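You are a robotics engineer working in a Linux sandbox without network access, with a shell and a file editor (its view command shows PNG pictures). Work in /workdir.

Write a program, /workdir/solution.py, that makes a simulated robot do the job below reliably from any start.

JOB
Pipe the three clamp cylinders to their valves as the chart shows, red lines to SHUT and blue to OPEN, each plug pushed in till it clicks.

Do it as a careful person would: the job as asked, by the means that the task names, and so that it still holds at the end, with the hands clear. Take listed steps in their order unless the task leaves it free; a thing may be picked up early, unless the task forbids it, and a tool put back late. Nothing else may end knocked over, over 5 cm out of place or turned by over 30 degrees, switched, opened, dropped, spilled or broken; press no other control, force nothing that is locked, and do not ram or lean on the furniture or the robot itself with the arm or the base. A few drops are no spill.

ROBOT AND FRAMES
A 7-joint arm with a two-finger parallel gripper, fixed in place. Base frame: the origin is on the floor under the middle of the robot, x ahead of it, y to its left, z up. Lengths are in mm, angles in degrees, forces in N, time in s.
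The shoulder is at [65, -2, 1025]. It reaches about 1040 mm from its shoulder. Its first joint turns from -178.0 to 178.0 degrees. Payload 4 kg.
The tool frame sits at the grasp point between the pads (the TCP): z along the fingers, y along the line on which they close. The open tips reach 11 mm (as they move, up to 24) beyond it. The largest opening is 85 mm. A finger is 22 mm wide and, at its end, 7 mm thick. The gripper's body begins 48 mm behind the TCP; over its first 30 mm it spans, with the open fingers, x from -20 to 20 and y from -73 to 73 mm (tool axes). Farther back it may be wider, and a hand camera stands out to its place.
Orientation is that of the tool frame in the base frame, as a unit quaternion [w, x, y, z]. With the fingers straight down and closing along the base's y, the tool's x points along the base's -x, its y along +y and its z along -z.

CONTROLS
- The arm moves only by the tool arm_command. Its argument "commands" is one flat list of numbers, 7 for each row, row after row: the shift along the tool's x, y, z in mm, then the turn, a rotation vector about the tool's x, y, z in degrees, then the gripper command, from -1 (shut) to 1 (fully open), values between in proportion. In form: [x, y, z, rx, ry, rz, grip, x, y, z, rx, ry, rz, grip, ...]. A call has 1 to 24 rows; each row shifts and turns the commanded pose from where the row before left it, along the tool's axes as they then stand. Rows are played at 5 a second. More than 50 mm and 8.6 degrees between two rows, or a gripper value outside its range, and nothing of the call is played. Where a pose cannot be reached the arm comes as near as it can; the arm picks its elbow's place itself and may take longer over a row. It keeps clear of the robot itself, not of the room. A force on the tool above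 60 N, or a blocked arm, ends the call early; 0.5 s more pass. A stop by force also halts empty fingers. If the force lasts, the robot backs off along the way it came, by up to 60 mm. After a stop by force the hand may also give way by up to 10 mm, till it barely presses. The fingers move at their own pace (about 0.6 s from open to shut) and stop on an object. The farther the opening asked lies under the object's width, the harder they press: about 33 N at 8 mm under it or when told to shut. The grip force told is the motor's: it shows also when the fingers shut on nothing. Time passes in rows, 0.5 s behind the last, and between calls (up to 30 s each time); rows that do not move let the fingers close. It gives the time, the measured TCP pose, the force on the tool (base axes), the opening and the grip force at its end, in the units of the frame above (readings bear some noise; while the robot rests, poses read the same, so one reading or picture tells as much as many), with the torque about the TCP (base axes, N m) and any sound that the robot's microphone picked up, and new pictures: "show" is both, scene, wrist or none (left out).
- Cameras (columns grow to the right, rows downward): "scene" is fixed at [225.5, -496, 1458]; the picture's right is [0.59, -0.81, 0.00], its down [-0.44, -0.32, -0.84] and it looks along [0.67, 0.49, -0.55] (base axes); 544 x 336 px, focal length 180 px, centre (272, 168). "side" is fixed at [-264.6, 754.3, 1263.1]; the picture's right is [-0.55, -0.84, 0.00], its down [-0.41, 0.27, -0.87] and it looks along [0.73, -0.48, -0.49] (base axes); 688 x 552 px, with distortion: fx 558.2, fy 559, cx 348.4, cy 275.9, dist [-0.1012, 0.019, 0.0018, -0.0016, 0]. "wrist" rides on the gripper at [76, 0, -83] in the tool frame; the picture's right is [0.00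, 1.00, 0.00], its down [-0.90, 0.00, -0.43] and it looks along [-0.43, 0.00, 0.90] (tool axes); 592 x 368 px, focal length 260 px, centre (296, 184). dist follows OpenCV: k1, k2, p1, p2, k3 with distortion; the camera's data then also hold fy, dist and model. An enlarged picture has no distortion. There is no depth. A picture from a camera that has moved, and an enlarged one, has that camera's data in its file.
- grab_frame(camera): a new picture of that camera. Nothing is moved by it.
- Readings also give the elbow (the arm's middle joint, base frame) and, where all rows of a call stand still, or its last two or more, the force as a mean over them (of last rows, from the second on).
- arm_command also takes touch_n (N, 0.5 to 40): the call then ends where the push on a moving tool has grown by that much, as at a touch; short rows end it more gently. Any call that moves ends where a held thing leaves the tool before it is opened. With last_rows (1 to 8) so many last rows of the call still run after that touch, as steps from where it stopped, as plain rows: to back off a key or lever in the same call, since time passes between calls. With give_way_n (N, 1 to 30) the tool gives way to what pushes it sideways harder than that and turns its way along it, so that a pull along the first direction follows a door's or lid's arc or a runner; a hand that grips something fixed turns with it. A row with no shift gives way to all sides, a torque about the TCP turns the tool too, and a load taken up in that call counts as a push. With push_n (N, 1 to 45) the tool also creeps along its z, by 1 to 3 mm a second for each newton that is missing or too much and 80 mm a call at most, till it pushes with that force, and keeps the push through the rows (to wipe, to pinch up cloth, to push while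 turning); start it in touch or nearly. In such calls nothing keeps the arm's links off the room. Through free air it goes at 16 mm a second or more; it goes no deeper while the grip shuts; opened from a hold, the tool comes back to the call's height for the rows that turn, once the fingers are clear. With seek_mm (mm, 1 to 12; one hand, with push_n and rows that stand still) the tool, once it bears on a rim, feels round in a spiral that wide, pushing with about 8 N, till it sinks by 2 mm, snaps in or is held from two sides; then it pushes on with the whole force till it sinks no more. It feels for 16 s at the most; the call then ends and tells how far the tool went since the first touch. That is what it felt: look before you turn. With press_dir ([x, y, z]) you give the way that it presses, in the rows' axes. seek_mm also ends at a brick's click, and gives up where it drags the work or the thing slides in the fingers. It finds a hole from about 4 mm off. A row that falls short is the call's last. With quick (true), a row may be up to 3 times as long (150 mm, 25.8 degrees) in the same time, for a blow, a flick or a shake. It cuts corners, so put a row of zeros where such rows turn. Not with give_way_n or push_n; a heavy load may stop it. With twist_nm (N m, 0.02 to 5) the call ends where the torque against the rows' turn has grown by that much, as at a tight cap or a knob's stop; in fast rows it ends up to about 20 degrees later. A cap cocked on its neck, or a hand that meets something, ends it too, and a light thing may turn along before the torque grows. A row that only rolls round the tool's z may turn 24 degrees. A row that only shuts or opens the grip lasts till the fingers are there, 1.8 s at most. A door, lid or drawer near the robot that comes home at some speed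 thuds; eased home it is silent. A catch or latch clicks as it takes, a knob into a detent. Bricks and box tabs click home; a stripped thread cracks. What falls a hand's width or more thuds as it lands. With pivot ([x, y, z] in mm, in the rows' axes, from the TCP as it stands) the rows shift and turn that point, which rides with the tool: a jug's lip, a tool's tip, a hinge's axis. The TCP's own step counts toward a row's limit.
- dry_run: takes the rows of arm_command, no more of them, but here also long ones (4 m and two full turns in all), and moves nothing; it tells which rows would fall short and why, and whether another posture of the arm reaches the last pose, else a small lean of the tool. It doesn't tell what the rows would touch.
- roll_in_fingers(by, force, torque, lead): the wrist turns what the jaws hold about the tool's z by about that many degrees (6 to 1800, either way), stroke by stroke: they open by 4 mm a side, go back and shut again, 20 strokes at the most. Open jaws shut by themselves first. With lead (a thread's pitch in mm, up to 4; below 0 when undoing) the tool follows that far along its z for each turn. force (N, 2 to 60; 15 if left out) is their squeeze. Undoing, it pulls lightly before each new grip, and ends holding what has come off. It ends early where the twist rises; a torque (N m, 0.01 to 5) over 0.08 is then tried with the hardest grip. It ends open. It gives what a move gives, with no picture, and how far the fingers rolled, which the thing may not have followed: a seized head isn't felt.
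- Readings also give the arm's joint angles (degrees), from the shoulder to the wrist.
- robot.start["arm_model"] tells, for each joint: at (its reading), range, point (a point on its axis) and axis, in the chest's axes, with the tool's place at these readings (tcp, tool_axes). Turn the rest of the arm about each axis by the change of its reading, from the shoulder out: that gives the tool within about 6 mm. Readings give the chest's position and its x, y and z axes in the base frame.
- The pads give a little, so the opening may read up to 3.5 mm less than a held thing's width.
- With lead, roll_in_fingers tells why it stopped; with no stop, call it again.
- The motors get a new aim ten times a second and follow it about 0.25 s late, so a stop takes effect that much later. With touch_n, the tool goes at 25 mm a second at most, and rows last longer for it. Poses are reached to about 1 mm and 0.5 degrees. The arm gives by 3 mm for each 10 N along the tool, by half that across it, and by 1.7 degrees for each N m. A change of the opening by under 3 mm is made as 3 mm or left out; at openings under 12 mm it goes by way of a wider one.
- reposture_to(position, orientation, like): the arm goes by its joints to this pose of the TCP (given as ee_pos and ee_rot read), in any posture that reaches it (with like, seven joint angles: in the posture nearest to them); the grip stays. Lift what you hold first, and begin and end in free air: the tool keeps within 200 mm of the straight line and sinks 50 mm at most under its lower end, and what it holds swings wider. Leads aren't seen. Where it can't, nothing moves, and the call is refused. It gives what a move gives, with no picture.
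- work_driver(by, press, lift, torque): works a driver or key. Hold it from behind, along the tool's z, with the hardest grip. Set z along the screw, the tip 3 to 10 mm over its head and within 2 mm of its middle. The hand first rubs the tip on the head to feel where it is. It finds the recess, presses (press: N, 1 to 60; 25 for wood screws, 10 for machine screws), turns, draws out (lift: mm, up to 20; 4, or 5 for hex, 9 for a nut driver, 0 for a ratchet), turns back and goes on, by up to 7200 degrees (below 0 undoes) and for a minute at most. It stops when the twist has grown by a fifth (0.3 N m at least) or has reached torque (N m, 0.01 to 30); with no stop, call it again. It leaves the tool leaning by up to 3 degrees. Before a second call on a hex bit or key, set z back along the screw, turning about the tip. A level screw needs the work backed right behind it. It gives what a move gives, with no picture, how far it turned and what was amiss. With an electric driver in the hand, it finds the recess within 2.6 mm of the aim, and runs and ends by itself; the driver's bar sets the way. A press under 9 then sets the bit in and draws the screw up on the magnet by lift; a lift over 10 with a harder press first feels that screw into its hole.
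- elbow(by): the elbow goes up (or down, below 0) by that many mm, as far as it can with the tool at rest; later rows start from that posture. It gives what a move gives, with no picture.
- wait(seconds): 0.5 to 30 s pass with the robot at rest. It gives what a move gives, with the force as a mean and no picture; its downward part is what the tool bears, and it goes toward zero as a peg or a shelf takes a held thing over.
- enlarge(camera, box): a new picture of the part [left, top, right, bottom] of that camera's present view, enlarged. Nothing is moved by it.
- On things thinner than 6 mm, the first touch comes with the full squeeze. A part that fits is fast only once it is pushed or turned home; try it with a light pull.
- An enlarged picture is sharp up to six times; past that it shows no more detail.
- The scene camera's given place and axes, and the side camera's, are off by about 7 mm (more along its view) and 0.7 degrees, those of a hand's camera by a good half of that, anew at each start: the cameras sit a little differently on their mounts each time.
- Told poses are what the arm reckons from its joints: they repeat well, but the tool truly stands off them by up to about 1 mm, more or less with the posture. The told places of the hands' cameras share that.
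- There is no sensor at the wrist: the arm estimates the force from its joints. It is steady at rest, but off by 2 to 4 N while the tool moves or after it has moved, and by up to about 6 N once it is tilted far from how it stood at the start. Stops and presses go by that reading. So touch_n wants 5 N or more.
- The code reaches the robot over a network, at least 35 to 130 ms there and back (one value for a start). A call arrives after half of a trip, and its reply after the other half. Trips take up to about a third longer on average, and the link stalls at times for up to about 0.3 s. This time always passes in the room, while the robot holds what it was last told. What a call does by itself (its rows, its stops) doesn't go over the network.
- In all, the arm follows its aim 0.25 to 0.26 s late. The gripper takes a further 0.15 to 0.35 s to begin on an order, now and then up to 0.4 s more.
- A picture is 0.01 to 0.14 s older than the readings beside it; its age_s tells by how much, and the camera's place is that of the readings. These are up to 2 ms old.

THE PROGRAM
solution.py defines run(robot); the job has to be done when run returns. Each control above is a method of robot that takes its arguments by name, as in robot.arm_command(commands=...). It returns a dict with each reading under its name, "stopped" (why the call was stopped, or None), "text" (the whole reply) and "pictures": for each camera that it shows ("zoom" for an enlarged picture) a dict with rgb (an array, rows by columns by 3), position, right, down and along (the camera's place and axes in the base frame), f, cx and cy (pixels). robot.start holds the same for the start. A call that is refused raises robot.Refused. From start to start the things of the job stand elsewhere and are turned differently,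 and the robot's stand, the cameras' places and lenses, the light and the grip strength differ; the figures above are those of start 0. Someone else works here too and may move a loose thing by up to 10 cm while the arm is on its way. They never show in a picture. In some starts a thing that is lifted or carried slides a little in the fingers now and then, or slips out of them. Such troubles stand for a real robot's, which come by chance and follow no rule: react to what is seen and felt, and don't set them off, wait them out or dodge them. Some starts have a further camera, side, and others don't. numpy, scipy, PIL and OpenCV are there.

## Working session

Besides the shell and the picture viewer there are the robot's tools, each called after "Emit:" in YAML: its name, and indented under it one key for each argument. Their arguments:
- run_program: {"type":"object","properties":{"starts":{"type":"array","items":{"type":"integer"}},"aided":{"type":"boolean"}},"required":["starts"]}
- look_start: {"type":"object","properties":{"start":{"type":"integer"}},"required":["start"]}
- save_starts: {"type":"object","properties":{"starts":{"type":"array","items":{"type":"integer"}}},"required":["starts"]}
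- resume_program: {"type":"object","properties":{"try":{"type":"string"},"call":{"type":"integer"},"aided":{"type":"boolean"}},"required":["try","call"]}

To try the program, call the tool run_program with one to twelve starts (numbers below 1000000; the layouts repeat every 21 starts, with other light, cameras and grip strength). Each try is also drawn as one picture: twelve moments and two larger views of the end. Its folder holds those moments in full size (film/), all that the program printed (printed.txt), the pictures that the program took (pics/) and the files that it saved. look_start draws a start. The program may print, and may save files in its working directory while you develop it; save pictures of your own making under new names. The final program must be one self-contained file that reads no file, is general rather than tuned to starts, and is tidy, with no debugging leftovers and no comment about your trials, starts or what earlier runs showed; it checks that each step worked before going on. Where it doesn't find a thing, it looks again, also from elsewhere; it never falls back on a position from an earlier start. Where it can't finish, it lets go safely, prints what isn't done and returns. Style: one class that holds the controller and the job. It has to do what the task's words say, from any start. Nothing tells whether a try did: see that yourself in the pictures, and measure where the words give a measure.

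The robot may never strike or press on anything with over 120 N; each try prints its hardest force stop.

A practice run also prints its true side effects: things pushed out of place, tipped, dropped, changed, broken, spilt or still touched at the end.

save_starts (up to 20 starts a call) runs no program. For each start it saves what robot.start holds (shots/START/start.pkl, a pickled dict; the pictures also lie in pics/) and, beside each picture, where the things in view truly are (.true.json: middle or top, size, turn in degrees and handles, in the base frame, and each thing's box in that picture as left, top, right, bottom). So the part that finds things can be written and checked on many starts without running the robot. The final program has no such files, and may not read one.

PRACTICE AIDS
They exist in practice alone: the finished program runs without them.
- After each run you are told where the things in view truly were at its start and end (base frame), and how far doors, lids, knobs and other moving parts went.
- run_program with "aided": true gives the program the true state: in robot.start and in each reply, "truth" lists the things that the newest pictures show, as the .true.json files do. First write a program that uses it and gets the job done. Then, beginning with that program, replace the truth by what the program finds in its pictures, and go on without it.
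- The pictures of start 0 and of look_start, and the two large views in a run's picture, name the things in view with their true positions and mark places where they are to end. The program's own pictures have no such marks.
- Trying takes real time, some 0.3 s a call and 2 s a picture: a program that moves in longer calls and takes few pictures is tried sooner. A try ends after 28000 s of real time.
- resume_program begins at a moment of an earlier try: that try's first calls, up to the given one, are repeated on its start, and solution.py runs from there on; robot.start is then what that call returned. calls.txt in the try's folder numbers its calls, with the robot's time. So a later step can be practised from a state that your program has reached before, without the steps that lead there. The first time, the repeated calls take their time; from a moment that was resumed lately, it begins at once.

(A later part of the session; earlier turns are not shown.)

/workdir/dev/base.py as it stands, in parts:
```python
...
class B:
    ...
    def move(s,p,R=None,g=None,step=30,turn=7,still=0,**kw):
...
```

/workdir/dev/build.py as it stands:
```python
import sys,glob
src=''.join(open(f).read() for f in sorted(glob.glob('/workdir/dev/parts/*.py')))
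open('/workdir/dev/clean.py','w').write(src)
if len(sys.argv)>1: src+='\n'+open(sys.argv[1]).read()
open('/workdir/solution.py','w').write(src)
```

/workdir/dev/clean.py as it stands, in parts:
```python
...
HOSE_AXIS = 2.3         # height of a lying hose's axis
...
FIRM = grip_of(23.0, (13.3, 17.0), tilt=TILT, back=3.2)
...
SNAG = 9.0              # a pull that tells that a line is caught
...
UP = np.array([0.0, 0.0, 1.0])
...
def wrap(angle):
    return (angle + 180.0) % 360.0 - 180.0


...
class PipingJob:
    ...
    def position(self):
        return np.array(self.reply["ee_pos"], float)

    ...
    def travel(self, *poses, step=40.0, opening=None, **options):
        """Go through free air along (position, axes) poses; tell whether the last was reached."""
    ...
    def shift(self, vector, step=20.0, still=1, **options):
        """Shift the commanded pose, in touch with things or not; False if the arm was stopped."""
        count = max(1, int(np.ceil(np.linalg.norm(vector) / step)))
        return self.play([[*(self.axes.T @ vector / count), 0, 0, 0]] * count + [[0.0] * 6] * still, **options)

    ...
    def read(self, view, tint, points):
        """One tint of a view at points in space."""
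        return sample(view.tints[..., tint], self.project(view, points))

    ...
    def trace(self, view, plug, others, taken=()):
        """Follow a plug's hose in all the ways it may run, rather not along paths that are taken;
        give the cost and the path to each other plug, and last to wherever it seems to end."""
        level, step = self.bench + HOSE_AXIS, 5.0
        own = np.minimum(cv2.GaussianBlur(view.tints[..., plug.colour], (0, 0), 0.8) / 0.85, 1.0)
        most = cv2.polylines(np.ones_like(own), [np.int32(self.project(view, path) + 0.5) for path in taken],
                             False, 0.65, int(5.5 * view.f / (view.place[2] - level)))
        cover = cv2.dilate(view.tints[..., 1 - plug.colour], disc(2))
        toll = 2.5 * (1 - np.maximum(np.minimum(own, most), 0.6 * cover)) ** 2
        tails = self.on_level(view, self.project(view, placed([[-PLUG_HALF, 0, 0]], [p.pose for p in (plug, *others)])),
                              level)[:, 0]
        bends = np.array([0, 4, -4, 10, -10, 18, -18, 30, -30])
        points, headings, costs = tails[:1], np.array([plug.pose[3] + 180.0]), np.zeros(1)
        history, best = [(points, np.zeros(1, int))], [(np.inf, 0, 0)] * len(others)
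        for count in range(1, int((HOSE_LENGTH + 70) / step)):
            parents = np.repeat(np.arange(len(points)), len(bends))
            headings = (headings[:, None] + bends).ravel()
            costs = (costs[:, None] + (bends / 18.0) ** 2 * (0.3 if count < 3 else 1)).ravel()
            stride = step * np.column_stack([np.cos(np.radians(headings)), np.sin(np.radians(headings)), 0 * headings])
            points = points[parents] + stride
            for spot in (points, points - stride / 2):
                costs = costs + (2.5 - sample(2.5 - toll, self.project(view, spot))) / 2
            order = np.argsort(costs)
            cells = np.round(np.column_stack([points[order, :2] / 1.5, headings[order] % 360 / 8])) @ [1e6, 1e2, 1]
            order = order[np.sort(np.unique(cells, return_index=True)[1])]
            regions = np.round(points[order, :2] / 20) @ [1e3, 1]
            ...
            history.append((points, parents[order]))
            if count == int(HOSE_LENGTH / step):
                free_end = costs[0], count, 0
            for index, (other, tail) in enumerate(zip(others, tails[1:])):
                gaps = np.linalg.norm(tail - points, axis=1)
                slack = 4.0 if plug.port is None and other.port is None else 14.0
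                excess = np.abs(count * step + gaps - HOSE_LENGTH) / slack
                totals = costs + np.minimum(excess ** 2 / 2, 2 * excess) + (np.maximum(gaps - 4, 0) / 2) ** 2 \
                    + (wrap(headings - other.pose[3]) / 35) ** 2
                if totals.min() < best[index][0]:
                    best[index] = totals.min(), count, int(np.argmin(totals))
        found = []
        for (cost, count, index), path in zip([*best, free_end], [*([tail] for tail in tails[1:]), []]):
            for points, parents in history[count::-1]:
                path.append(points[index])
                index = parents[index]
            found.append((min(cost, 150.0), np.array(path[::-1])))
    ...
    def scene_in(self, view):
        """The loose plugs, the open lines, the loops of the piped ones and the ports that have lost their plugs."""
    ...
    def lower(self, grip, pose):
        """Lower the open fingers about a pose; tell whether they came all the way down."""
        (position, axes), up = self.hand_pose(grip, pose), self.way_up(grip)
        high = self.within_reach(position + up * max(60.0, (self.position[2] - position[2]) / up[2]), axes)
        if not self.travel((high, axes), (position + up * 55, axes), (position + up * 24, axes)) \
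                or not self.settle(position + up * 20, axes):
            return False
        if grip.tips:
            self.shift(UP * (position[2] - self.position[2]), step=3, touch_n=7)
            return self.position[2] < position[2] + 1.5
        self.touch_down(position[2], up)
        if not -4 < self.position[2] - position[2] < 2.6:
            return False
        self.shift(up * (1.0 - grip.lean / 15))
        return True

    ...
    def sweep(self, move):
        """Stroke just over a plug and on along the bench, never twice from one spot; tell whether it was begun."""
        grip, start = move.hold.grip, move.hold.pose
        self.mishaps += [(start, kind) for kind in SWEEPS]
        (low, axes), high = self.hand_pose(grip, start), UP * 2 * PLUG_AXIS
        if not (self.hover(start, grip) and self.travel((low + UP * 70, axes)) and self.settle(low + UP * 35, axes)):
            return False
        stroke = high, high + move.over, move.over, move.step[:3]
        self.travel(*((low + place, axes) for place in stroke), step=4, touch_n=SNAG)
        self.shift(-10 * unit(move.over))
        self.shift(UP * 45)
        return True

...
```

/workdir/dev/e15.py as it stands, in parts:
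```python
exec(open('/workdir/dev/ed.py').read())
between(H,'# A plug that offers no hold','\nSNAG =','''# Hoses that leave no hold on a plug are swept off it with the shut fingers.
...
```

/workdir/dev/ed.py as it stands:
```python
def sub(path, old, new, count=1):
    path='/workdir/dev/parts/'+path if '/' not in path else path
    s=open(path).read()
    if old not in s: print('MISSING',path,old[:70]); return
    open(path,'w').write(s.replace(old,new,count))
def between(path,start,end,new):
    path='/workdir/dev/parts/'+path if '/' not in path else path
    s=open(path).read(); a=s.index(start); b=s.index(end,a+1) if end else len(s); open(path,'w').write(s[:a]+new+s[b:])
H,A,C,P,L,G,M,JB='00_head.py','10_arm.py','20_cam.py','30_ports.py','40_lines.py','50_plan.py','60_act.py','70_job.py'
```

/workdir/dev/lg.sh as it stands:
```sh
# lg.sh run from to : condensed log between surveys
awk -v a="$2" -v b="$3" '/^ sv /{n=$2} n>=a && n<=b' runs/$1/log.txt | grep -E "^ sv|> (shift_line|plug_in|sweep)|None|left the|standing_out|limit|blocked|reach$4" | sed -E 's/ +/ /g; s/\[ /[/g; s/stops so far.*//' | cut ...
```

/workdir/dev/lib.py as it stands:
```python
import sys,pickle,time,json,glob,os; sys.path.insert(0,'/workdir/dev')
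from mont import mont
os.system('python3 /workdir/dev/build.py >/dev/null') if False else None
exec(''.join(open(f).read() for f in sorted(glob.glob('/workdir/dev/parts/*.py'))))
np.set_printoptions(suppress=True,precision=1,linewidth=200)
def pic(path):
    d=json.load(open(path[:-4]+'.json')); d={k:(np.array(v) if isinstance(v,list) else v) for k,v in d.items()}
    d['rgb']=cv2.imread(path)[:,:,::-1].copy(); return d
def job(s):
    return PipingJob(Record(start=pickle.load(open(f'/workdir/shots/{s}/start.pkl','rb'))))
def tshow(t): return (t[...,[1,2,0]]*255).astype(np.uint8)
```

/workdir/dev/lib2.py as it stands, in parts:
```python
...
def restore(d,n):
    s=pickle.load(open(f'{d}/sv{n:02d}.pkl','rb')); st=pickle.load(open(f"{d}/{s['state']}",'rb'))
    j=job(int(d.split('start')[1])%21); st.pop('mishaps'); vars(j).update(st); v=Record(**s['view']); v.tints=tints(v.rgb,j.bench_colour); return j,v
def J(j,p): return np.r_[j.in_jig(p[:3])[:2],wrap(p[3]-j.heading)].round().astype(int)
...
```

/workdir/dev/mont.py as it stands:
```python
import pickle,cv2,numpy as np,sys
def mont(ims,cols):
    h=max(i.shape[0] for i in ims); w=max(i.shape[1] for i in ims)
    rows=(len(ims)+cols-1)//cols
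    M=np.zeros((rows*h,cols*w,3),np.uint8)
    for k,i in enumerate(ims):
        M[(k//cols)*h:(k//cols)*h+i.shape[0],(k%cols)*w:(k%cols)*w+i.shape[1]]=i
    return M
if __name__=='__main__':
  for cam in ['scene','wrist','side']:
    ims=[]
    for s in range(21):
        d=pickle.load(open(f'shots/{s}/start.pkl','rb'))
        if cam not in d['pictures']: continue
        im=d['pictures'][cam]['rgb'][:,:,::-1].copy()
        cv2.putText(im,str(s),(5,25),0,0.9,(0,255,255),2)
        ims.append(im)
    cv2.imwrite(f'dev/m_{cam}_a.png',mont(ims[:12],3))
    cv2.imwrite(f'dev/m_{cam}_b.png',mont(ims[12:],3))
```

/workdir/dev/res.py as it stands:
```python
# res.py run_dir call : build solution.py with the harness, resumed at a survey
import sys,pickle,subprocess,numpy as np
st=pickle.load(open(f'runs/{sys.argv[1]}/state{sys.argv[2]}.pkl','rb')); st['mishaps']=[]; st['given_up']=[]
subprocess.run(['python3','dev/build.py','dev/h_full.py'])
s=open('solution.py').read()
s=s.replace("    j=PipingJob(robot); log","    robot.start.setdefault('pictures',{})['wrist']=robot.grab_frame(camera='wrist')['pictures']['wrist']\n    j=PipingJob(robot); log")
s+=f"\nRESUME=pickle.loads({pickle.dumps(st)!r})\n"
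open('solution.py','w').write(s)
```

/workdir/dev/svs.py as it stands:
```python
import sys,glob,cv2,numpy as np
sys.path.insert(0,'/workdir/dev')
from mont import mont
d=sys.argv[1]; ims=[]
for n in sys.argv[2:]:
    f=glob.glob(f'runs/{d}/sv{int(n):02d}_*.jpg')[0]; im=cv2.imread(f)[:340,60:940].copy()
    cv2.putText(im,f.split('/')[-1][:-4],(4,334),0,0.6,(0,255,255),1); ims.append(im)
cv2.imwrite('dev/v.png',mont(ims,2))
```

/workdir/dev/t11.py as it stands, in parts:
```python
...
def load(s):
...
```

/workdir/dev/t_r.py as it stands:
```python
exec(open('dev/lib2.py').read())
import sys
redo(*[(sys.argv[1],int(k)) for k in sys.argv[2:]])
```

Emit:
run_program:
  starts: [61,64,68,71,74,77]
  aided: true

```text
start 61: the program ran to its end; ended at 985 s after 510 calls; force stops 0; side effects: none; picture: runs/033_start61/film.png
truly, at the start (base frame, mm): red air line middle [231.0, 250.0, 743.0]; red air plug middle [45.0, 466.0, 747.0], turned 41.0 degrees; red air plug middle [417.0, 33.0, 747.0], turned 41.0 degrees; red air line middle [335.0, 233.0, 743.0]; red air plug middle [125.0, 426.0, 747.0], turned 47.0 degrees; red air plug middle [545.0, 40.0, 747.0], turned 47.0 degrees; red air line middle [423.0, 236.0, 743.0]; red air plug middle [220.0, 436.0, 747.0], turned 45.0 degrees; red air plug middle [626.0, 36.0, 747.0], turned 45.0 degrees; blue air line middle [297.0, 207.0, 744.0]; blue air plug middle [63.0, 358.0, 747.0], turned 76.0 degrees; blue air plug middle [506.0, 14.0, 747.0], turned 47.0 degrees; blue air line middle [394.0, 331.0, 743.0]; blue air plug middle [209.0, 544.0, 747.0], turned 48.0 degrees; blue air plug middle [607.0, 153.0, 747.0], turned 62.0 degrees; blue air line middle [501.0, 241.0, 744.0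]
truly, at the end (base frame, mm): red air line middle [431.0, 177.0, 761.0]; red air plug middle [397.0, 384.0, 780.0], turned -45.0 degrees; red air plug middle [643.0, 138.0, 780.0], turned 135.0 degrees; red air line middle [334.0, 279.0, 757.0]; red air plug middle [295.0, 486.0, 780.0], turned -45.0 degrees; red air plug middle [501.0, 279.0, 780.0], turned 137.0 degrees; red air line middle [377.0, 228.0, 756.0]; red air plug middle [346.0, 435.0, 780.0], turned -45.0 degrees; red air plug middle [572.0, 209.0, 780.0], turned 134.0 degrees; blue air line middle [390.0, 211.0, 756.0]; blue air plug middle [371.0, 409.0, 780.0], turned -45.0 degrees; blue air plug middle [597.0, 183.0, 780.0], turned 135.0 degrees; blue air line middle [348.0, 252.0, 749.0]; blue air plug middle [320.0, 460.0, 780.0], turned -45.0 degrees; blue air plug middle [564.0, 180.0, 747.0], turned 105.0 degrees; blue air line middle [455.0, 152.0, 757.0]
Stopped: no plug that is left can be seen and gripped.
Not done: 1B to clamp 1 OPEN.
f P8 f P2 f <slip> f <slip> f P0 f P6 f P9 f <slip> l f P3 f P4 f P10 f P1 ? C l l21/0! l27/0! ? l ? pu <row 9: F> ? p ? f P5 ? f P11 ? ? ? ? ? ? ? p! ? ? ? ? ? ? ? p <row 20: F> SWEEP <row 20: F> SWEEP ? ? ? ? ? ? ? ? ? ? ? ? ? ? ? ? ? ?

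start 64: the program ran to its end; ended at 870 s after 473 calls; force stops 0; side effects: none; picture: runs/033_start64/film.png
truly, at the start (base frame, mm): red air line middle [425.0, 200.0, 743.0]; red air plug middle [230.0, 408.0, 747.0], turned 43.0 degrees; red air plug middle [621.0, -7.0, 747.0], turned 43.0 degrees; red air line middle [412.0, 281.0, 743.0]; red air plug middle [197.0, 469.0, 747.0], turned 49.0 degrees; red air plug middle [627.0, 94.0, 747.0], turned 49.0 degrees; red air line middle [544.0, 315.0, 744.0]; red air plug middle [347.0, 514.0, 747.0], turned 52.0 degrees; red air plug middle [762.0, 141.0, 747.0], turned 58.0 degrees; blue air line middle [479.0, 162.0, 743.0]; blue air plug middle [283.0, 369.0, 747.0], turned 43.0 degrees; blue air plug middle [675.0, -45.0, 747.0], turned 43.0 degrees; blue air line middle [590.0, 189.0, 743.0]; blue air plug middle [390.0, 392.0, 747.0], turned 45.0 degrees; blue air plug middle [790.0, -14.0, 747.0], turned 45.0 degrees; blue air line middle [625.0, 232.0, 745.0]
truly, at the end (base frame, mm): red air line middle [574.0, 177.0, 758.0]; red air plug middle [538.0, 384.0, 780.0], turned -42.0 degrees; red air plug middle [784.0, 138.0, 780.0], turned 135.0 degrees; red air line middle [506.0, 242.0, 755.0]; red air plug middle [487.0, 435.0, 780.0], turned -45.0 degrees; red air plug middle [713.0, 209.0, 780.0], turned 135.0 degrees; red air line middle [474.0, 290.0, 756.0]; red air plug middle [436.0, 486.0, 780.0], turned -45.0 degrees; red air plug middle [643.0, 279.0, 780.0], turned 136.0 degrees; blue air line middle [527.0, 230.0, 757.0]; blue air plug middle [513.0, 409.0, 780.0], turned -45.0 degrees; blue air plug middle [739.0, 183.0, 780.0], turned 135.0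 degrees; blue air line middle [596.0, 158.0, 754.0]; blue air plug middle [564.0, 358.0, 780.0], turned -45.0 degrees; blue air plug middle [810.0, 112.0, 780.0], turned 135.0 degrees; blue air line middle [510.0, 263.0, 756.0]
f P8 p f P2 f P9 SWEEP SWEEP l f P3 f P0 l21/0 f P6 f P11 SWEEP SWEEP l SWEEP f P5 f P10 f P4 f P1 p f P7

start 68: the program ran to its end; ended at 884 s after 467 calls; force stops 0; side effects: none; picture: runs/033_start68/film.png
truly, at the start (base frame, mm): red air line middle [436.0, 193.0, 743.0]; red air plug middle [241.0, 401.0, 747.0], turned 43.0 degrees; red air plug middle [631.0, -15.0, 747.0], turned 43.0 degrees; red air line middle [540.0, 176.0, 743.0]; red air plug middle [338.0, 377.0, 747.0], turned 45.0 degrees; red air plug middle [742.0, -25.0, 747.0], turned 45.0 degrees; red air line middle [505.0, 341.0, 744.0]; red air plug middle [307.0, 545.0, 747.0], turned 43.0 degrees; red air plug middle [723.0, 159.0, 747.0], turned 55.0 degrees; blue air line middle [505.0, 156.0, 743.0]; blue air plug middle [302.0, 357.0, 747.0], turned 45.0 degrees; blue air plug middle [709.0, -43.0, 747.0], turned 45.0 degrees; blue air line middle [634.0, 175.0, 743.0]; blue air plug middle [412.0, 353.0, 747.0], turned 51.0 degrees; blue air plug middle [856.0, -4.0, 747.0], turned 50.0 degrees; blue air line middle [588.0, 260.0, 744.0]
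truly, at the end (base frame, mm): red air line middle [572.0, 179.0, 756.0]; red air plug middle [538.0, 384.0, 780.0], turned -45.0 degrees; red air plug middle [784.0, 138.0, 780.0], turned 136.0 degrees; red air line middle [523.0, 233.0, 755.0]; red air plug middle [487.0, 435.0, 780.0], turned -45.0 degrees; red air plug middle [713.0, 208.0, 780.0], turned 136.0 degrees; red air line middle [488.0, 278.0, 758.0]; red air plug middle [436.0, 486.0, 780.0], turned -45.0 degrees; red air plug middle [642.0, 278.0, 780.0], turned 135.0 degrees; blue air line middle [529.0, 216.0, 759.0]; blue air plug middle [513.0, 409.0, 780.0], turned -45.0 degrees; blue air plug middle [739.0, 183.0, 780.0], turned 135.0 degrees; blue air line middle [500.0, 252.0, 757.0]; blue air plug middle [462.0, 460.0, 780.0], turned -45.0 degrees; blue air plug middle [668.0, 254.0, 780.0], turned 137.0 degrees; blue air line middle [605.0, 147.0, 755.0]
f P10 <row 20: F> SWEEP <row 22: F> SWEEP ? C p f P4 f P2 f P8 f P0 l14/0 f P6 f P9 l f P3 f P11 ? <row 24: F> SWEEP ? SWEEP ? f P1 ? <row 24: F> SWEEP ? l ? f P7 ? p f P5

start 71: the program ran to its end; ended at 844 s after 449 calls; force stops 0; side effects: none; picture: runs/033_start71/film.png
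truly, at the start (base frame, mm): red air line middle [363.0, 170.0, 743.0]; red air plug middle [168.0, 378.0, 747.0], turned 43.0 degrees; red air plug middle [558.0, -38.0, 747.0], turned 43.0 degrees; red air line middle [380.0, 292.0, 743.0]; red air plug middle [190.0, 504.0, 747.0], turned 42.0 degrees; red air plug middle [570.0, 80.0, 747.0], turned 42.0 degrees; red air line middle [472.0, 383.0, 743.0]; red air plug middle [287.0, 599.0, 747.0], turned 37.0 degrees; red air plug middle [661.0, 169.0, 747.0], turned 41.0 degrees; blue air line middle [463.0, 146.0, 743.0]; blue air plug middle [253.0, 339.0, 747.0], turned 47.0 degrees; blue air plug middle [673.0, -47.0, 747.0], turned 47.0 degrees; blue air line middle [554.0, 173.0, 743.0]; blue air plug middle [346.0, 368.0, 747.0], turned 47.0 degrees; blue air plug middle [762.0, -22.0, 747.0], turned 47.0 degrees; blue air line middle [513.0, 263.0, 743.0]
truly, at the end (base frame, mm): red air line middle [454.0, 222.0, 756.0]; red air plug middle [416.0, 435.0, 780.0], turned -45.0 degrees; red air plug middle [643.0, 209.0, 780.0], turned 135.0 degrees; red air line middle [499.0, 188.0, 757.0]; red air plug middle [467.0, 384.0, 780.0], turned -45.0 degrees; red air plug middle [713.0, 138.0, 780.0], turned 135.0 degrees; red air line middle [368.0, 300.0, 754.0]; red air plug middle [365.0, 485.0, 780.0], turned -45.0 degrees; red air plug middle [572.0, 279.0, 780.0], turned 135.0 degrees; blue air line middle [435.0, 249.0, 759.0]; blue air plug middle [391.0, 460.0, 780.0], turned -44.0 degrees; blue air plug middle [598.0, 254.0, 780.0], turned 135.0 degrees; blue air line middle [491.0, 202.0, 755.0]; blue air plug middle [442.0, 409.0, 780.0], turned -45.0 degrees; blue air plug middle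 [668.0, 183.0, 780.0], turned 135.0 degrees; blue air line middle [522.0, 173.0, 758.0]
f P11 f P5 f P4 SWEEP SWEEP l+17 f P10 f P2 f P8 f P1 f P7 f P0 p <row 8: F> p f P6 SWEEP f P9 SWEEP l f P3

start 74: the program ran to its end; ended at 1551 s after 841 calls; force stops 0; side effects: none; picture: runs/033_start74/film.png
truly, at the start (base frame, mm): red air line middle [421.0, 182.0, 743.0]; red air plug middle [220.0, 383.0, 747.0], turned 45.0 degrees; red air plug middle [623.0, -20.0, 747.0], turned 45.0 degrees; red air line middle [443.0, 271.0, 743.0]; red air plug middle [252.0, 483.0, 747.0], turned 42.0 degrees; red air plug middle [632.0, 58.0, 747.0], turned 40.0 degrees; red air line middle [517.0, 349.0, 743.0]; red air plug middle [336.0, 569.0, 747.0], turned 39.0 degrees; red air plug middle [697.0, 128.0, 747.0], turned 39.0 degrees; blue air line middle [526.0, 150.0, 743.0]; blue air plug middle [317.0, 344.0, 747.0], turned 46.0 degrees; blue air plug middle [736.0, -42.0, 747.0], turned 49.0 degrees; blue air line middle [487.0, 203.0, 743.0]; blue air plug middle [277.0, 397.0, 747.0], turned 48.0 degrees; blue air plug middle [694.0, 9.0, 747.0], turned 42.0 degrees; blue air line middle [672.0, 226.0, 743.0]
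truly, at the end (base frame, mm): red air line middle [476.0, 275.0, 755.0]; red air plug middle [436.0, 485.0, 780.0], turned -43.0 degrees; red air plug middle [643.0, 279.0, 780.0], turned 136.0 degrees; red air line middle [576.0, 182.0, 756.0]; red air plug middle [538.0, 384.0, 780.0], turned -45.0 degrees; red air plug middle [784.0, 138.0, 780.0], turned 135.0 degrees; red air line middle [504.0, 264.0, 757.0]; red air plug middle [487.0, 435.0, 780.0], turned -45.0 degrees; red air plug middle [713.0, 209.0, 780.0], turned -45.0 degrees; blue air line middle [513.0, 256.0, 761.0]; blue air plug middle [462.0, 460.0, 780.0], turned -44.0 degrees; blue air plug middle [668.0, 254.0, 780.0], turned 135.0 degrees; blue air line middle [550.0, 206.0, 758.0]; blue air plug middle [513.0, 409.0, 780.0], turned -43.0 degrees; blue air plug middle [739.0, 183.0, 780.0], turned 135.0 degrees; blue air line middle [603.0, 153.0, 755.0]
f P0 f P6 f <slip> f P2 f P8 f P7 SWEEP SWEEP l l SWEEP l f P1 f P4 SWEEP SWEEP l! lu <slip> lu l f <slip> f P10 f P9 f P3 l14/20 f P11 SWEEP <row 21: F> SWEEP p <row 20: F> SWEEP <row 23: F> SWEEP ? SWEEP l! lu! l-13! l-13u! l+17! l+17u! ? SWEEP ? SWEEP ? SWEEP ? <row 23: F> SWEEP l! ? SWEEP ? SWEEP ? SWEEP ? <row 4: F> SWEEP ? p SWEEP l f P5

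start 77: the program ran to its end; ended at 822 s after 443 calls; force stops 0; side effects: none; picture: runs/033_start77/film.png
truly, at the start (base frame, mm): red air line middle [393.0, 145.0, 743.0]; red air plug middle [185.0, 340.0, 747.0], turned 47.0 degrees; red air plug middle [601.0, -49.0, 747.0], turned 47.0 degrees; red air line middle [469.0, 142.0, 743.0]; red air plug middle [260.0, 335.0, 747.0], turned 48.0 degrees; red air plug middle [678.0, -51.0, 747.0], turned 47.0 degrees; red air line middle [490.0, 251.0, 743.0]; red air plug middle [287.0, 449.0, 747.0], turned 45.0 degrees; red air plug middle [678.0, 44.0, 747.0], turned 29.0 degrees; blue air line middle [390.0, 227.0, 744.0]; blue air plug middle [194.0, 430.0, 747.0], turned 43.0 degrees; blue air plug middle [583.0, 25.0, 747.0], turned 56.0 degrees; blue air line middle [539.0, 153.0, 744.0]; blue air plug middle [359.0, 355.0, 747.0], turned 17.0 degrees; blue air plug middle [762.0, -20.0, 747.0], turned 43.0 degrees; blue air line middle [530.0, 299.0, 743.0]
truly, at the end (base frame, mm): red air line middle [448.0, 236.0, 760.0]; red air plug middle [401.0, 450.0, 780.0], turned -45.0 degrees; red air plug middle [607.0, 244.0, 780.0], turned 135.0 degrees; red air line middle [498.0, 188.0, 757.0]; red air plug middle [452.0, 400.0, 780.0], turned -45.0 degrees; red air plug middle [678.0, 173.0, 780.0], turned 136.0 degrees; red air line middle [530.0, 189.0, 759.0]; red air plug middle [503.0, 349.0, 780.0], turned -45.0 degrees; red air plug middle [749.0, 103.0, 780.0], turned -45.0 degrees; blue air line middle [523.0, 177.0, 756.0]; blue air plug middle [477.0, 374.0, 780.0], turned -45.0 degrees; blue air plug middle [704.0, 148.0, 780.0], turned 135.0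 degrees; blue air line middle [566.0, 119.0, 755.0]; blue air plug middle [528.0, 323.0, 780.0], turned -45.0 degrees; blue air plug middle [774.0, 77.0, 780.0], turned 137.0 degrees; blue air line middle [450.0, 223.0, 754.0]
f P3 SWEEP SWEEP l f P9 f P2 f P8 f P11 SWEEP f P5 f P1 l21/0 SWEEP SWEEP p f P7 f P6 f P0 f P4 f P10
```

```bash
cd /workdir && bash dev/lg.sh 033_start61 17 27 | grep -v -E "standing|freeing|clearing" | cut -c1-130; grep -A9 "> sweep" runs/033_start61/log.txt | grep "row" | cut -c1-100; ls runs/033_start61/sv*.jpg | wc -l; python3 dev/svs.py 033_start61 13 16 19 21 23 25
```

```text
   #465 24 9.0 [411.5 -71.1  37.4] F [1. 1. 2.] w 0.0 t 909 J 10 -11 42 -141 row 20: F 
   #478 24 9.0 [392.5 -64.2  35.9] F [ 3. -0.  2.] w 0.0 t 936 J 13 -13 42 -147 row 20: F 
41
```

View /workdir/dev/v.png

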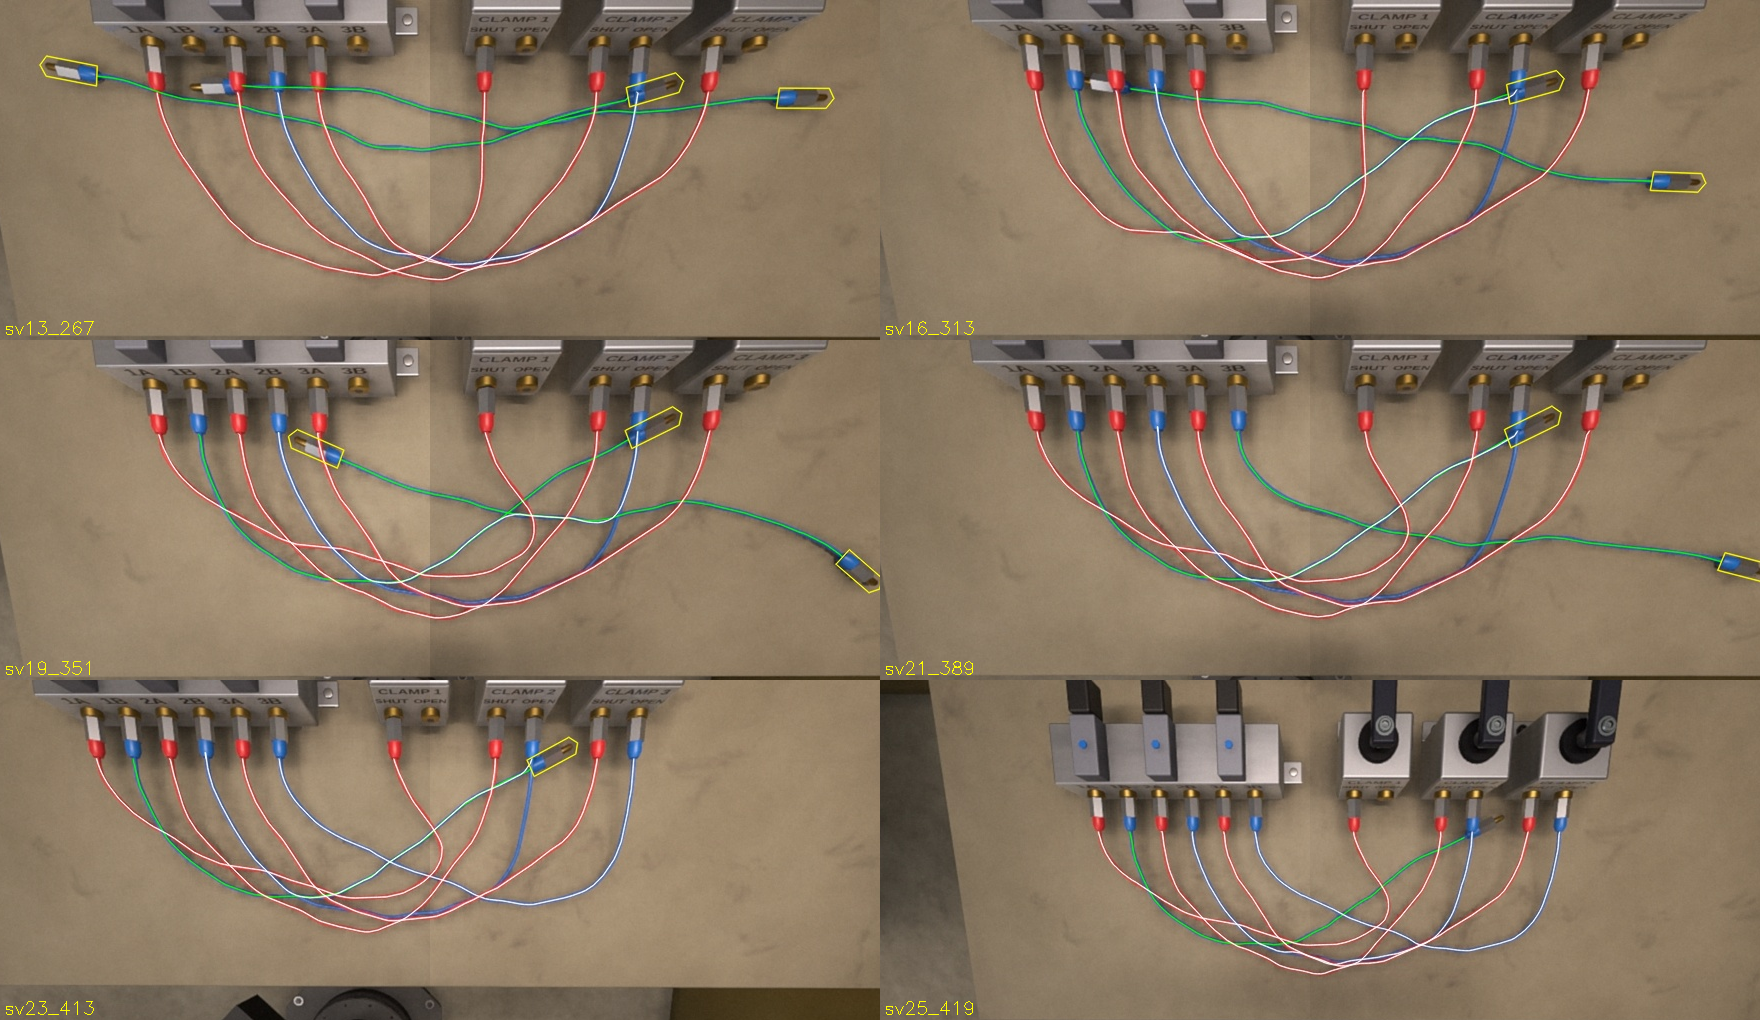

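```bash
cd /workdir && sed -i 's/\^ sv /^ +sv /g; s/"^ sv|/"^ +sv|/; s/\/^ sv\//\/^ sv\//' dev/lg.sh && grep -E "^ +sv |> (sweep|shift_line|plug_in)|row [0-9]+: F.*XX|lower False|close_look.*None" runs/033_start74/log.txt | sed -E 's/ +/ /g; s/\[ /[/g; s/emptied \[\]//; s/g\(t0 l0 //; s/ rest.*\] w/ w/' | awk '/^ sv/{printf "\n%s",$0;next}{printf "%s",substr($0,1,85)}' | sed -n 29,56p; python3 dev/svs.py 033_start74 27 31 33 40 43 47
```

```text
 sv 27  > sweep move u0 o0 b0)@[72 -103 -78] to [84 -156 -78] w25 (#490)
 sv 28  > sweep move u0 o0 b0)@[81 -139 81] to [90 -81 81] w25 (#503)
 sv 29  > shift_line move g(t8 l0 u0 o14 b0)@[234 -89 73] to [297 -179 93] w7 (#514)
 sv 30  > sweep move u0 o0 b0)@[150 -163 78] to [162 -109 78] w25 (#530)
 sv 31  > sweep move u0 o0 b0)@[142 -154 95] to [138 -100 95] w25 (#540)
 sv 32  > sweep move u0 o0 b0)@[128 -162 63] to [154 -110 63] w25 (#550)
 sv 33  > shift_line move u0 o23 b0)@[142 -143 80] to [139 -183 60] w30 (#561) < lower False
 sv 34  > shift_line move u180 o23 b0)@[141 -144 80] to [137 -184 60] w30 (#573) < lower False
 sv 35  > shift_line move u0 o20 b-13)@[139 -145 80] to [136 -185 60] w30 (#584) < lower False
 sv 36  > shift_line move u180 o20 b-13)@[139 -145 81] to [136 -185 61] w30 (#596) < lower False
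 sv 37  > shift_line move u0 o20 b17)@[139 -145 81] to [135 -185 61] w30 (#608) < lower False
 sv 38  > shift_line move u180 o20 b17)@[138 -146 81] to [134 -186 61] w29 (#619) < lower False
 sv 39  > sweep move u0 o0 b0)@[134 -123 -112] to [114 -174 -112] w25 (#632)
 sv 40  > sweep move u0 o0 b0)@[122 -120 -84] to [128 -178 -84] w25 (#643)
 sv 41  > sweep move u0 o0 b0)@[116 -167 68] to [142 -102 68] w23 (#654)
 sv 42  > sweep move u0 o0 b0)@[143 -172 81] to [153 -106 81] w24 (#665)
 sv 43  > shift_line move u0 o23 b0)@[132 -151 83] to [129 -191 63] w30 (#675) < lower False
 sv 44  > sweep move u0 o0 b0)@[146 -132 -127] to [111 -179 -127] w25 (#687)
 sv 45  > sweep move u0 o0 b0)@[101 -162 36] to [168 -113 36] w21 (#699)
 sv 46  > sweep move u0 o0 b0)@[103 -149 19] to [180 -123 19] w21 (#712)
 sv 47  > sweep move u0 o0 b0)@[167 -162 139] to [109 -112 139] w1 (#723)
 sv 48  > shift_line move g(t8 l0 u0 o14 b0)@[377 -202 66] to [316 -151 66] w-1 (#734)
 sv 49  > sweep move u0 o0 b0)@[66 -178 64] to [92 -126 64] w14 (#750)
 sv 50  > shift_line move u0 o23 b0)@[78 -156 82] to [91 -213 82] w29 (#762)
 sv 51  > plug_in task B[83 -214 102]s1.47->5 p-912 (#779)
 sv 52 
```

View /workdir/dev/v.png

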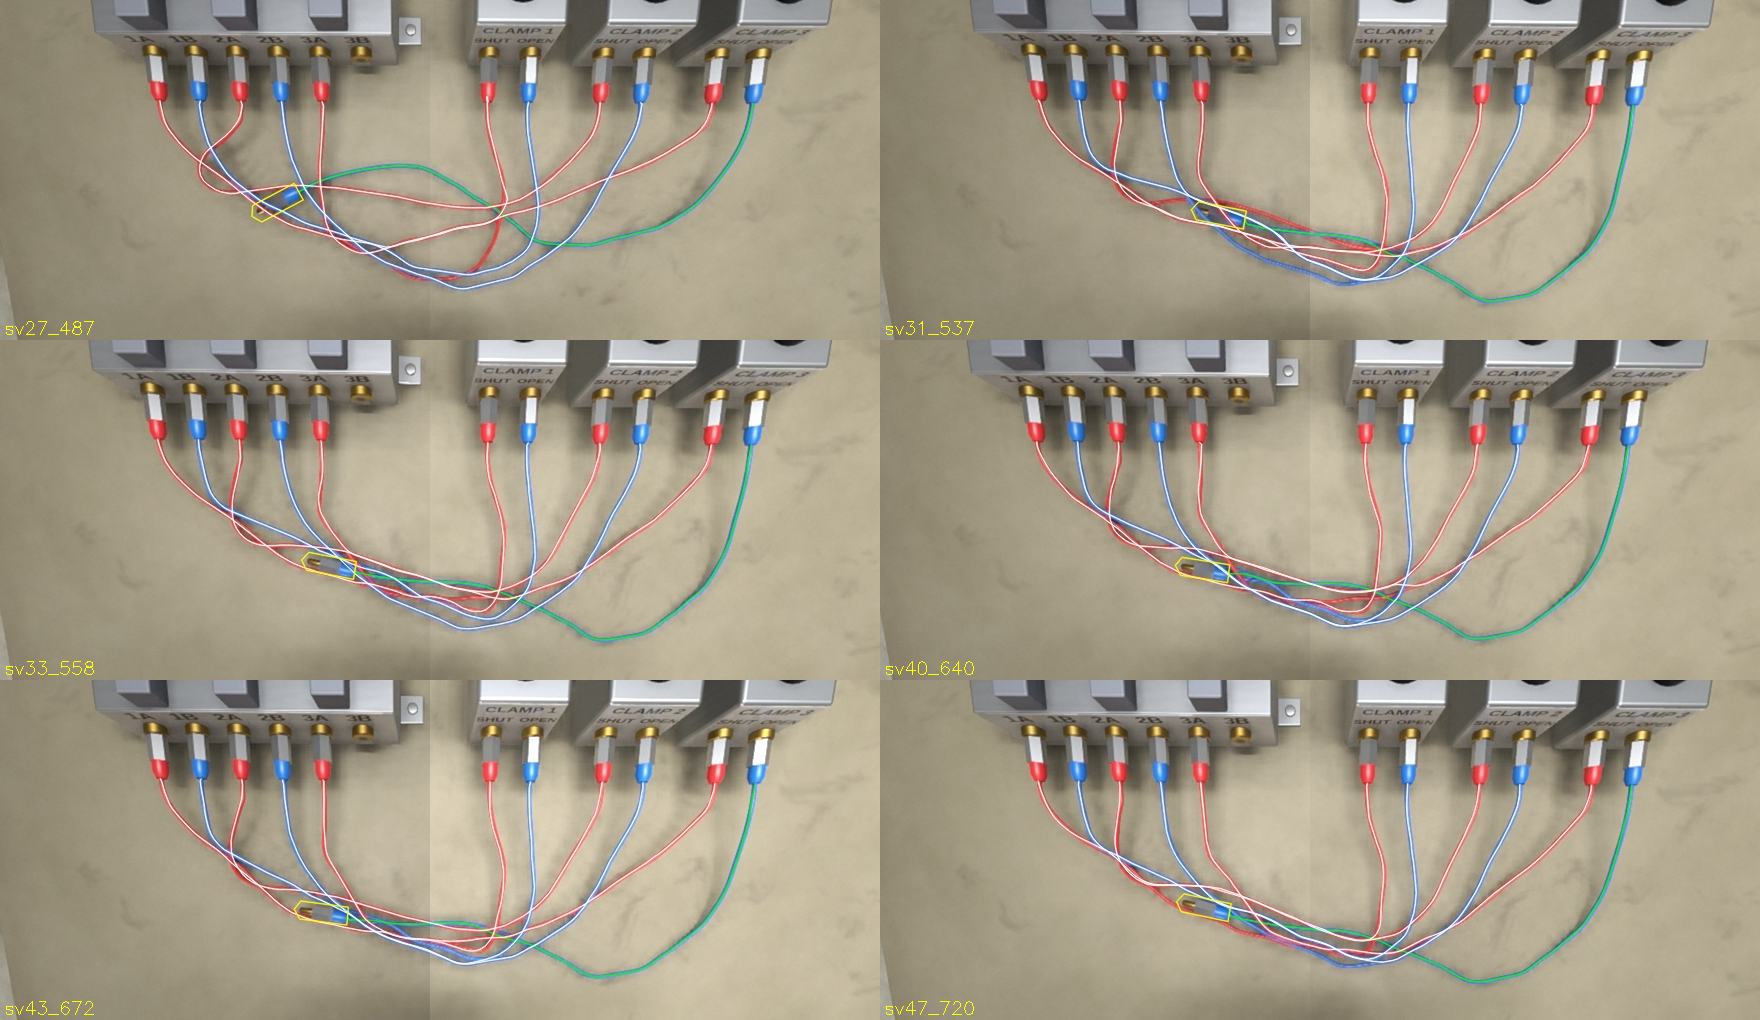

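```bash
cd /workdir && python3 - <<'E'
import re,glob
for f in sorted(glob.glob('runs/0[23][0-9]_*/log.txt')):
    if f<'runs/023': continue
    L=open(f).read().split('\n'); out=[]
    for i,l in enumerate(L):
        if '< lower False' in l:
            k=i
            while '> lower' not in L[k]: k-=1
            g=re.search(r'> lower (FIRM|g\(.*?\))',L[k])[1]; p=re.search(r'\[\s*(\S+)\s+(\S+)\s+(\S+?)\s*\] F \[(.*?)\]',L[i-1])
            out.append(f"{g.replace(' ','')} z{p[3]} F{p[4].split()[-1]}")
    if out: print(f[5:-8],*out,sep='; ')
E
grep -A8 "> sweep" runs/033_start*/log.txt | grep "9.0 .*row" | sed -E 's/.*start([0-9]+).*\[(.*)\] F (\[.*\]).*(row [0-9]+).*/\1 \2 \3 \4/'
```

```text
023_start8; g(t0l0u0o23) z36.9 F-0.; g(t0l0u180o23) z37.8 F2.; g(t0l14u0o20) z32.4 F2.; g(t0l14u180o20) z32.8 F2.
025_start18; FIRM z29. F2.; FIRM z29.2 F2.
026_start33; g(t0l14u0o20b-0) z36.5 F1.; g(t0l14u180o20b0) z35.1 F0.
027_start28; g(t0l0u0o23b0) z30.1 F5.
030_start40; g(t0l0u0o23b0) z30.4 F6.; g(t0l0u180o23b0) z30.5 F6.; g(t0l0u0o20b-13) z31.2 F4.; g(t0l0u180o20b-13) z30.7 F5.; g(t0l0u0o20b17) z30.3 F4.; g(t0l0u180o20b17) z31.1 F3.
033_start61; g(t8l0u0o14b0) z29.2 F-0.
033_start74; g(t0l0u0o23b0) z30. F5.; g(t0l0u180o23b0) z30.5 F5.; g(t0l0u0o20b-13) z29.9 F7.; g(t0l0u180o20b-13) z29.8 F7.; g(t0l0u0o20b17) z30.6 F6.; g(t0l0u180o20b17) z30.3 F5.; g(t0l0u0o23b0) z29.9 F3.
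61 411.5 -71.1  37.4 [1. 1. 2.] row 20
61 392.5 -64.2  35.9 [ 3. -0.  2.] row 20
68    6.2 -194.1   37.7 [ 0. -1.  1.] row 20
68    8.1 -190.7   37.5 [ 0.  0. -1.] row 22
68  95.1 -95.3  30.6 [ 1. -1.  2.] row 24
68 500.  -76.9  33.  [ 0. -2. -1.] row 24
74  87.6 -93.7  39.  [-1. -0.  4.] row 21
74  158.9 -122.3   37.3 [0. 0. 2.] row 20
74  138.4 -112.7   29.8 [-2.  1.  2.] row 23
74  150.6 -130.8   30.2 [-2.  1.  4.] row 23
74  119.3 -119.2   29.9 [-1.  2.  4.] row 4
```

```bash
cd /workdir && cat > dev/t42.py <<'E'
import sys
from multiprocessing import Pool
exec(open('dev/lib2.py').read())
cv2.setNumThreads(1)
def one(f):
    j,v=restore(os.path.dirname(f),int(f[-6:-4])); sc=j.scene_in(v)
    return f,{tuple(sorted(tuple(J(j,e.pose)[:2]) for e in l.ends)):l.margin for l in sc.lines},{p:l.path for p,l in sc.loops.items()}
F=sorted(glob.glob('runs/027_*/sv[01][0-9].pkl'))[::2]+sorted(glob.glob('runs/033_*/sv[012][0-9].pkl'))[::3]
with Pool(os.cpu_count()) as p: R=p.map(one,F)
pickle.dump(R,open(sys.argv[1],'wb'))
E
nproc; time OMP_NUM_THREADS=1 python3 dev/t42.py dev/tr_a.pkl; cat > dev/e16.py <<'E'
exec(open('/workdir/dev/ed.py').read())
sub(L,'''(0.3 if count < 3 else 1)).ravel()''','''(1 if count > 2 else rooted(plug) ** 2)).ravel()''')
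sub(L,'''(wrap(headings - other.pose[3]) / 35) ** 2''','''(wrap(headings - other.pose[3]) * rooted(other) / 19) ** 2''')
sub(L,'''        level, step = self.bench + HOSE_AXIS, 5.0
''','''        def rooted(end):
            """How strictly a hose keeps the heading of its plug."""
            return 0.55 if end.port is None else 1.3

        level, step = self.bench + HOSE_AXIS, 5.0
''')
sub(M,'return self.position[2] < position[2] + 1.5','return self.position[2] < position[2] + 3.5')
sub(M,'''        stroke = high, high + move.over, move.over, move.step[:3]
        self.travel(*((low + place, axes) for place in stroke), step=4, touch_n=SNAG)
''','''        if self.travel((low + high, axes), (low + high + move.over, axes), step=4, touch_n=SNAG):
            if not self.shift(-high, step=2, touch_n=7):
                self.shift(UP * 1.5)
            self.shift(move.step[:3] - move.over, step=4, touch_n=SNAG)
''')
E
python3 dev/e16.py; OMP_NUM_THREADS=1 python3 dev/t42.py dev/tr_b.pkl; python3 - <<'E'
import pickle,numpy as np
from scipy.spatial import cKDTree
A,B=(pickle.load(open(f'/workdir/dev/tr_{x}.pkl','rb')) for x in 'ab'); d=[];n=0
for (f,a,la),(_,b,lb) in zip(A,B):
    if set(a)!=set(b): print(f[5:],{str(np.array(k).ravel()):round(m) for k,m in a.items() if k not in b},{str(np.array(k).ravel()):round(m) for k,m in b.items() if k not in a})
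    d+=[b[k]-a[k] for k in a if k in b and a[k]<40]
    for p in la:
        n+=1; g=cKDTree(la[p]).query(lb[p])[0].max()
        if g>15: print('  loop',f[5:],p,round(g))
print(len(A),n,np.percentile(d,[0,5,25,50,75,95,100]).round(1))
E
```

```text
2
  loop 027_start23/sv16.pkl 3 16
  loop 027_start29/sv13.pkl 3 28
027_start38/sv15.pkl {'[ -30   -1  531 -108]': 0} {'[ -31   -1  531 -108]': 0}
033_start61/sv12.pkl {'[ 36 -19 604 -30]': 0} {'[ 36 -17 604 -30]': 0}
  loop 033_start61/sv18.pkl 3 100
  loop 033_start61/sv21.pkl 3 92
  loop 033_start61/sv24.pkl 3 94
033_start71/sv12.pkl {'[  69 -103  639  -88]': 0} {'[  68 -103  639  -88]': 0}
  loop 033_start74/sv26.pkl 0 74
161 400 [-2.  -1.  -0.1 -0.   0.   1.  11.9]
real	2m46.613s
user	5m15.600s
sys	0m0.775s
```

```bash
cd /workdir && python3 dev/t_r.py 033_start61 16 21 22 23 24 25; grep -n "rooted" -B1 -A1 dev/parts/40_lines.py | head -30; ls runs/033_start61/sv2[2-3]*.jpg
```

```text
033_start61 16 2 [] m0 ['MOVE by plug[459 -23 -75] l21 u0 b-0 to [ 498 -168  -75] rest [ 501 -168  -86] w22'] 1.7 0.2 [0, 24]
033_start61 21 2 [] m33 ['PLUG [ 685 -154 -104]->11'] 1.8 0.3 [41, 33]
033_start61 22 1 [] m161 ['MOVE by hose[355 -77 -51] l0 u0 b0 to [ 252 -114  -71] rest [362 -66 -68] w5'] 1.8 0.4 [161]
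033_start61 23 1 [] m157 ['MOVE by hose[353 -78 -50] l0 u0 b0 to [ 263 -141  -50] rest [361 -72 -57] w3'] 2.0 0.9 [157]
033_start61 24 1 [] m159 ['MOVE by hose[379 -60 -59] l0 u0 b0 to [ 416 -163  -59] rest [463 -86 -19] w7'] 2.0 1.2 [159]
033_start61 25 0 [] m0 ['MOVE by hose[352 -79 -50] l0 u0 b0 to [ 362 -189  -30] rest [412 -83 -21] w4'] 1.7 0.8 [0]
59-        give the cost and the path to each other plug, and last to wherever it seems to end."""
60:        def rooted(end):
61-            """How strictly a hose keeps the heading of its plug."""
--
77-            headings = (headings[:, None] + bends).ravel()
78:            costs = (costs[:, None] + (bends / 18.0) ** 2 * (1 if count > 2 else rooted(plug) ** 2)).ravel()
79-            stride = step * np.column_stack([np.cos(np.radians(headings)), np.sin(np.radians(headings)), 0 * headings])
--
98-                totals = costs + np.minimum(excess ** 2 / 2, 2 * excess) + (np.maximum(gaps - 4, 0) / 2) ** 2 \
99:                    + (wrap(headings - other.pose[3]) * rooted(other) / 19) ** 2
100-                if totals.min() < best[index][0]:
runs/033_start61/sv22_410.jpg
runs/033_start61/sv23_413.jpg
```

```bash
cd /workdir && python3 dev/res.py 033_start61 410
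```

```text
(no output)
```

Emit:
resume_program:
  try: "033_start61"
  call: 410
  aided: true

```text
start 61: the program ran to its end; ended at 1180 s after 223 calls; force stops 0; side effects: none; picture: runs/034_start61/film.png
truly, at the start (base frame, mm): red air line middle [231.0, 250.0, 743.0]; red air plug middle [45.0, 466.0, 747.0], turned 41.0 degrees; red air plug middle [417.0, 33.0, 747.0], turned 41.0 degrees; red air line middle [335.0, 233.0, 743.0]; red air plug middle [125.0, 426.0, 747.0], turned 47.0 degrees; red air plug middle [545.0, 40.0, 747.0], turned 47.0 degrees; red air line middle [423.0, 236.0, 743.0]; red air plug middle [220.0, 436.0, 747.0], turned 45.0 degrees; red air plug middle [626.0, 36.0, 747.0], turned 45.0 degrees; blue air line middle [297.0, 207.0, 744.0]; blue air plug middle [63.0, 358.0, 747.0], turned 76.0 degrees; blue air plug middle [506.0, 14.0, 747.0], turned 47.0 degrees; blue air line middle [394.0, 331.0, 743.0]; blue air plug middle [209.0, 544.0, 747.0], turned 48.0 degrees; blue air plug middle [607.0, 153.0, 747.0], turned 62.0 degrees; blue air line middle [501.0, 241.0, 744.0]
truly, at the end (base frame, mm): red air line middle [432.0, 175.0, 761.0]; red air plug middle [397.0, 384.0, 780.0], turned -45.0 degrees; red air plug middle [643.0, 138.0, 780.0], turned 135.0 degrees; red air line middle [318.0, 286.0, 756.0]; red air plug middle [295.0, 486.0, 780.0], turned -45.0 degrees; red air plug middle [501.0, 279.0, 780.0], turned 135.0 degrees; red air line middle [371.0, 229.0, 757.0]; red air plug middle [345.0, 434.0, 780.0], turned -44.0 degrees; red air plug middle [572.0, 209.0, 780.0], turned 135.0 degrees; blue air line middle [402.0, 201.0, 759.0]; blue air plug middle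 [371.0, 409.0, 780.0], turned -45.0 degrees; blue air plug middle [597.0, 183.0, 780.0], turned 135.0 degrees; blue air line middle [320.0, 279.0, 754.0]; blue air plug middle [320.0, 460.0, 780.0], turned -45.0 degrees; blue air plug middle [527.0, 254.0, 780.0], turned 135.0 degrees; blue air line middle [464.0, 146.0, 756.0]
out3:None out4:None out10:None out11:None p f P11 f! f P3 f P7 f P4 f P10 out6:2.2
```

```bash
cd /workdir && python3 dev/res.py 033_start74 527 || ls runs/033_start74/sv30*
```

```text
(no output)
```

Emit:
resume_program:
  try: "033_start74"
  call: 527
  aided: true

```text
start 74: the program ran to its end; ended at 1536 s after 327 calls; force stops 0; side effects: none; picture: runs/035_start74/film.png
truly, at the start (base frame, mm): red air line middle [421.0, 182.0, 743.0]; red air plug middle [220.0, 383.0, 747.0], turned 45.0 degrees; red air plug middle [623.0, -20.0, 747.0], turned 45.0 degrees; red air line middle [443.0, 271.0, 743.0]; red air plug middle [252.0, 483.0, 747.0], turned 42.0 degrees; red air plug middle [632.0, 58.0, 747.0], turned 40.0 degrees; red air line middle [517.0, 349.0, 743.0]; red air plug middle [336.0, 569.0, 747.0], turned 39.0 degrees; red air plug middle [697.0, 128.0, 747.0], turned 39.0 degrees; blue air line middle [526.0, 150.0, 743.0]; blue air plug middle [317.0, 344.0, 747.0], turned 46.0 degrees; blue air plug middle [736.0, -42.0, 747.0], turned 49.0 degrees; blue air line middle [487.0, 203.0, 743.0]; blue air plug middle [277.0, 397.0, 747.0], turned 48.0 degrees; blue air plug middle [694.0, 9.0, 747.0], turned 42.0 degrees; blue air line middle [672.0, 226.0, 743.0]
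truly, at the end (base frame, mm): red air line middle [453.0, 298.0, 759.0]; red air plug middle [436.0, 485.0, 780.0], turned -43.0 degrees; red air plug middle [643.0, 279.0, 780.0], turned 136.0 degrees; red air line middle [568.0, 197.0, 757.0]; red air plug middle [538.0, 384.0, 780.0], turned -45.0 degrees; red air plug middle [784.0, 138.0, 780.0], turned 135.0 degrees; red air line middle [503.0, 275.0, 756.0]; red air plug middle [487.0, 435.0, 780.0], turned -45.0 degrees; red air plug middle [713.0, 209.0, 780.0], turned -45.0 degrees; blue air line middle [500.0, 263.0, 764.0]; blue air plug middle [462.0, 460.0, 780.0], turned -45.0 degrees; blue air plug middle [668.0, 254.0, 780.0], turned 135.0 degrees; blue air line middle [538.0, 217.0, 759.0]; blue air plug middle [513.0, 409.0, 780.0], turned -44.0 degrees; blue air plug middle [739.0, 183.0, 780.0], turned 135.0 degrees; blue air line middle [604.0, 167.0, 756.0]
p ? SWEEP ? C p ? C p ? C p l! ? C p ? C p ? C p ? SWEEP ? SWEEP ? C p ? C p ? C p ? SWEEP lu <row 4: F> l f P5 NOCLICK out5:6.3
```

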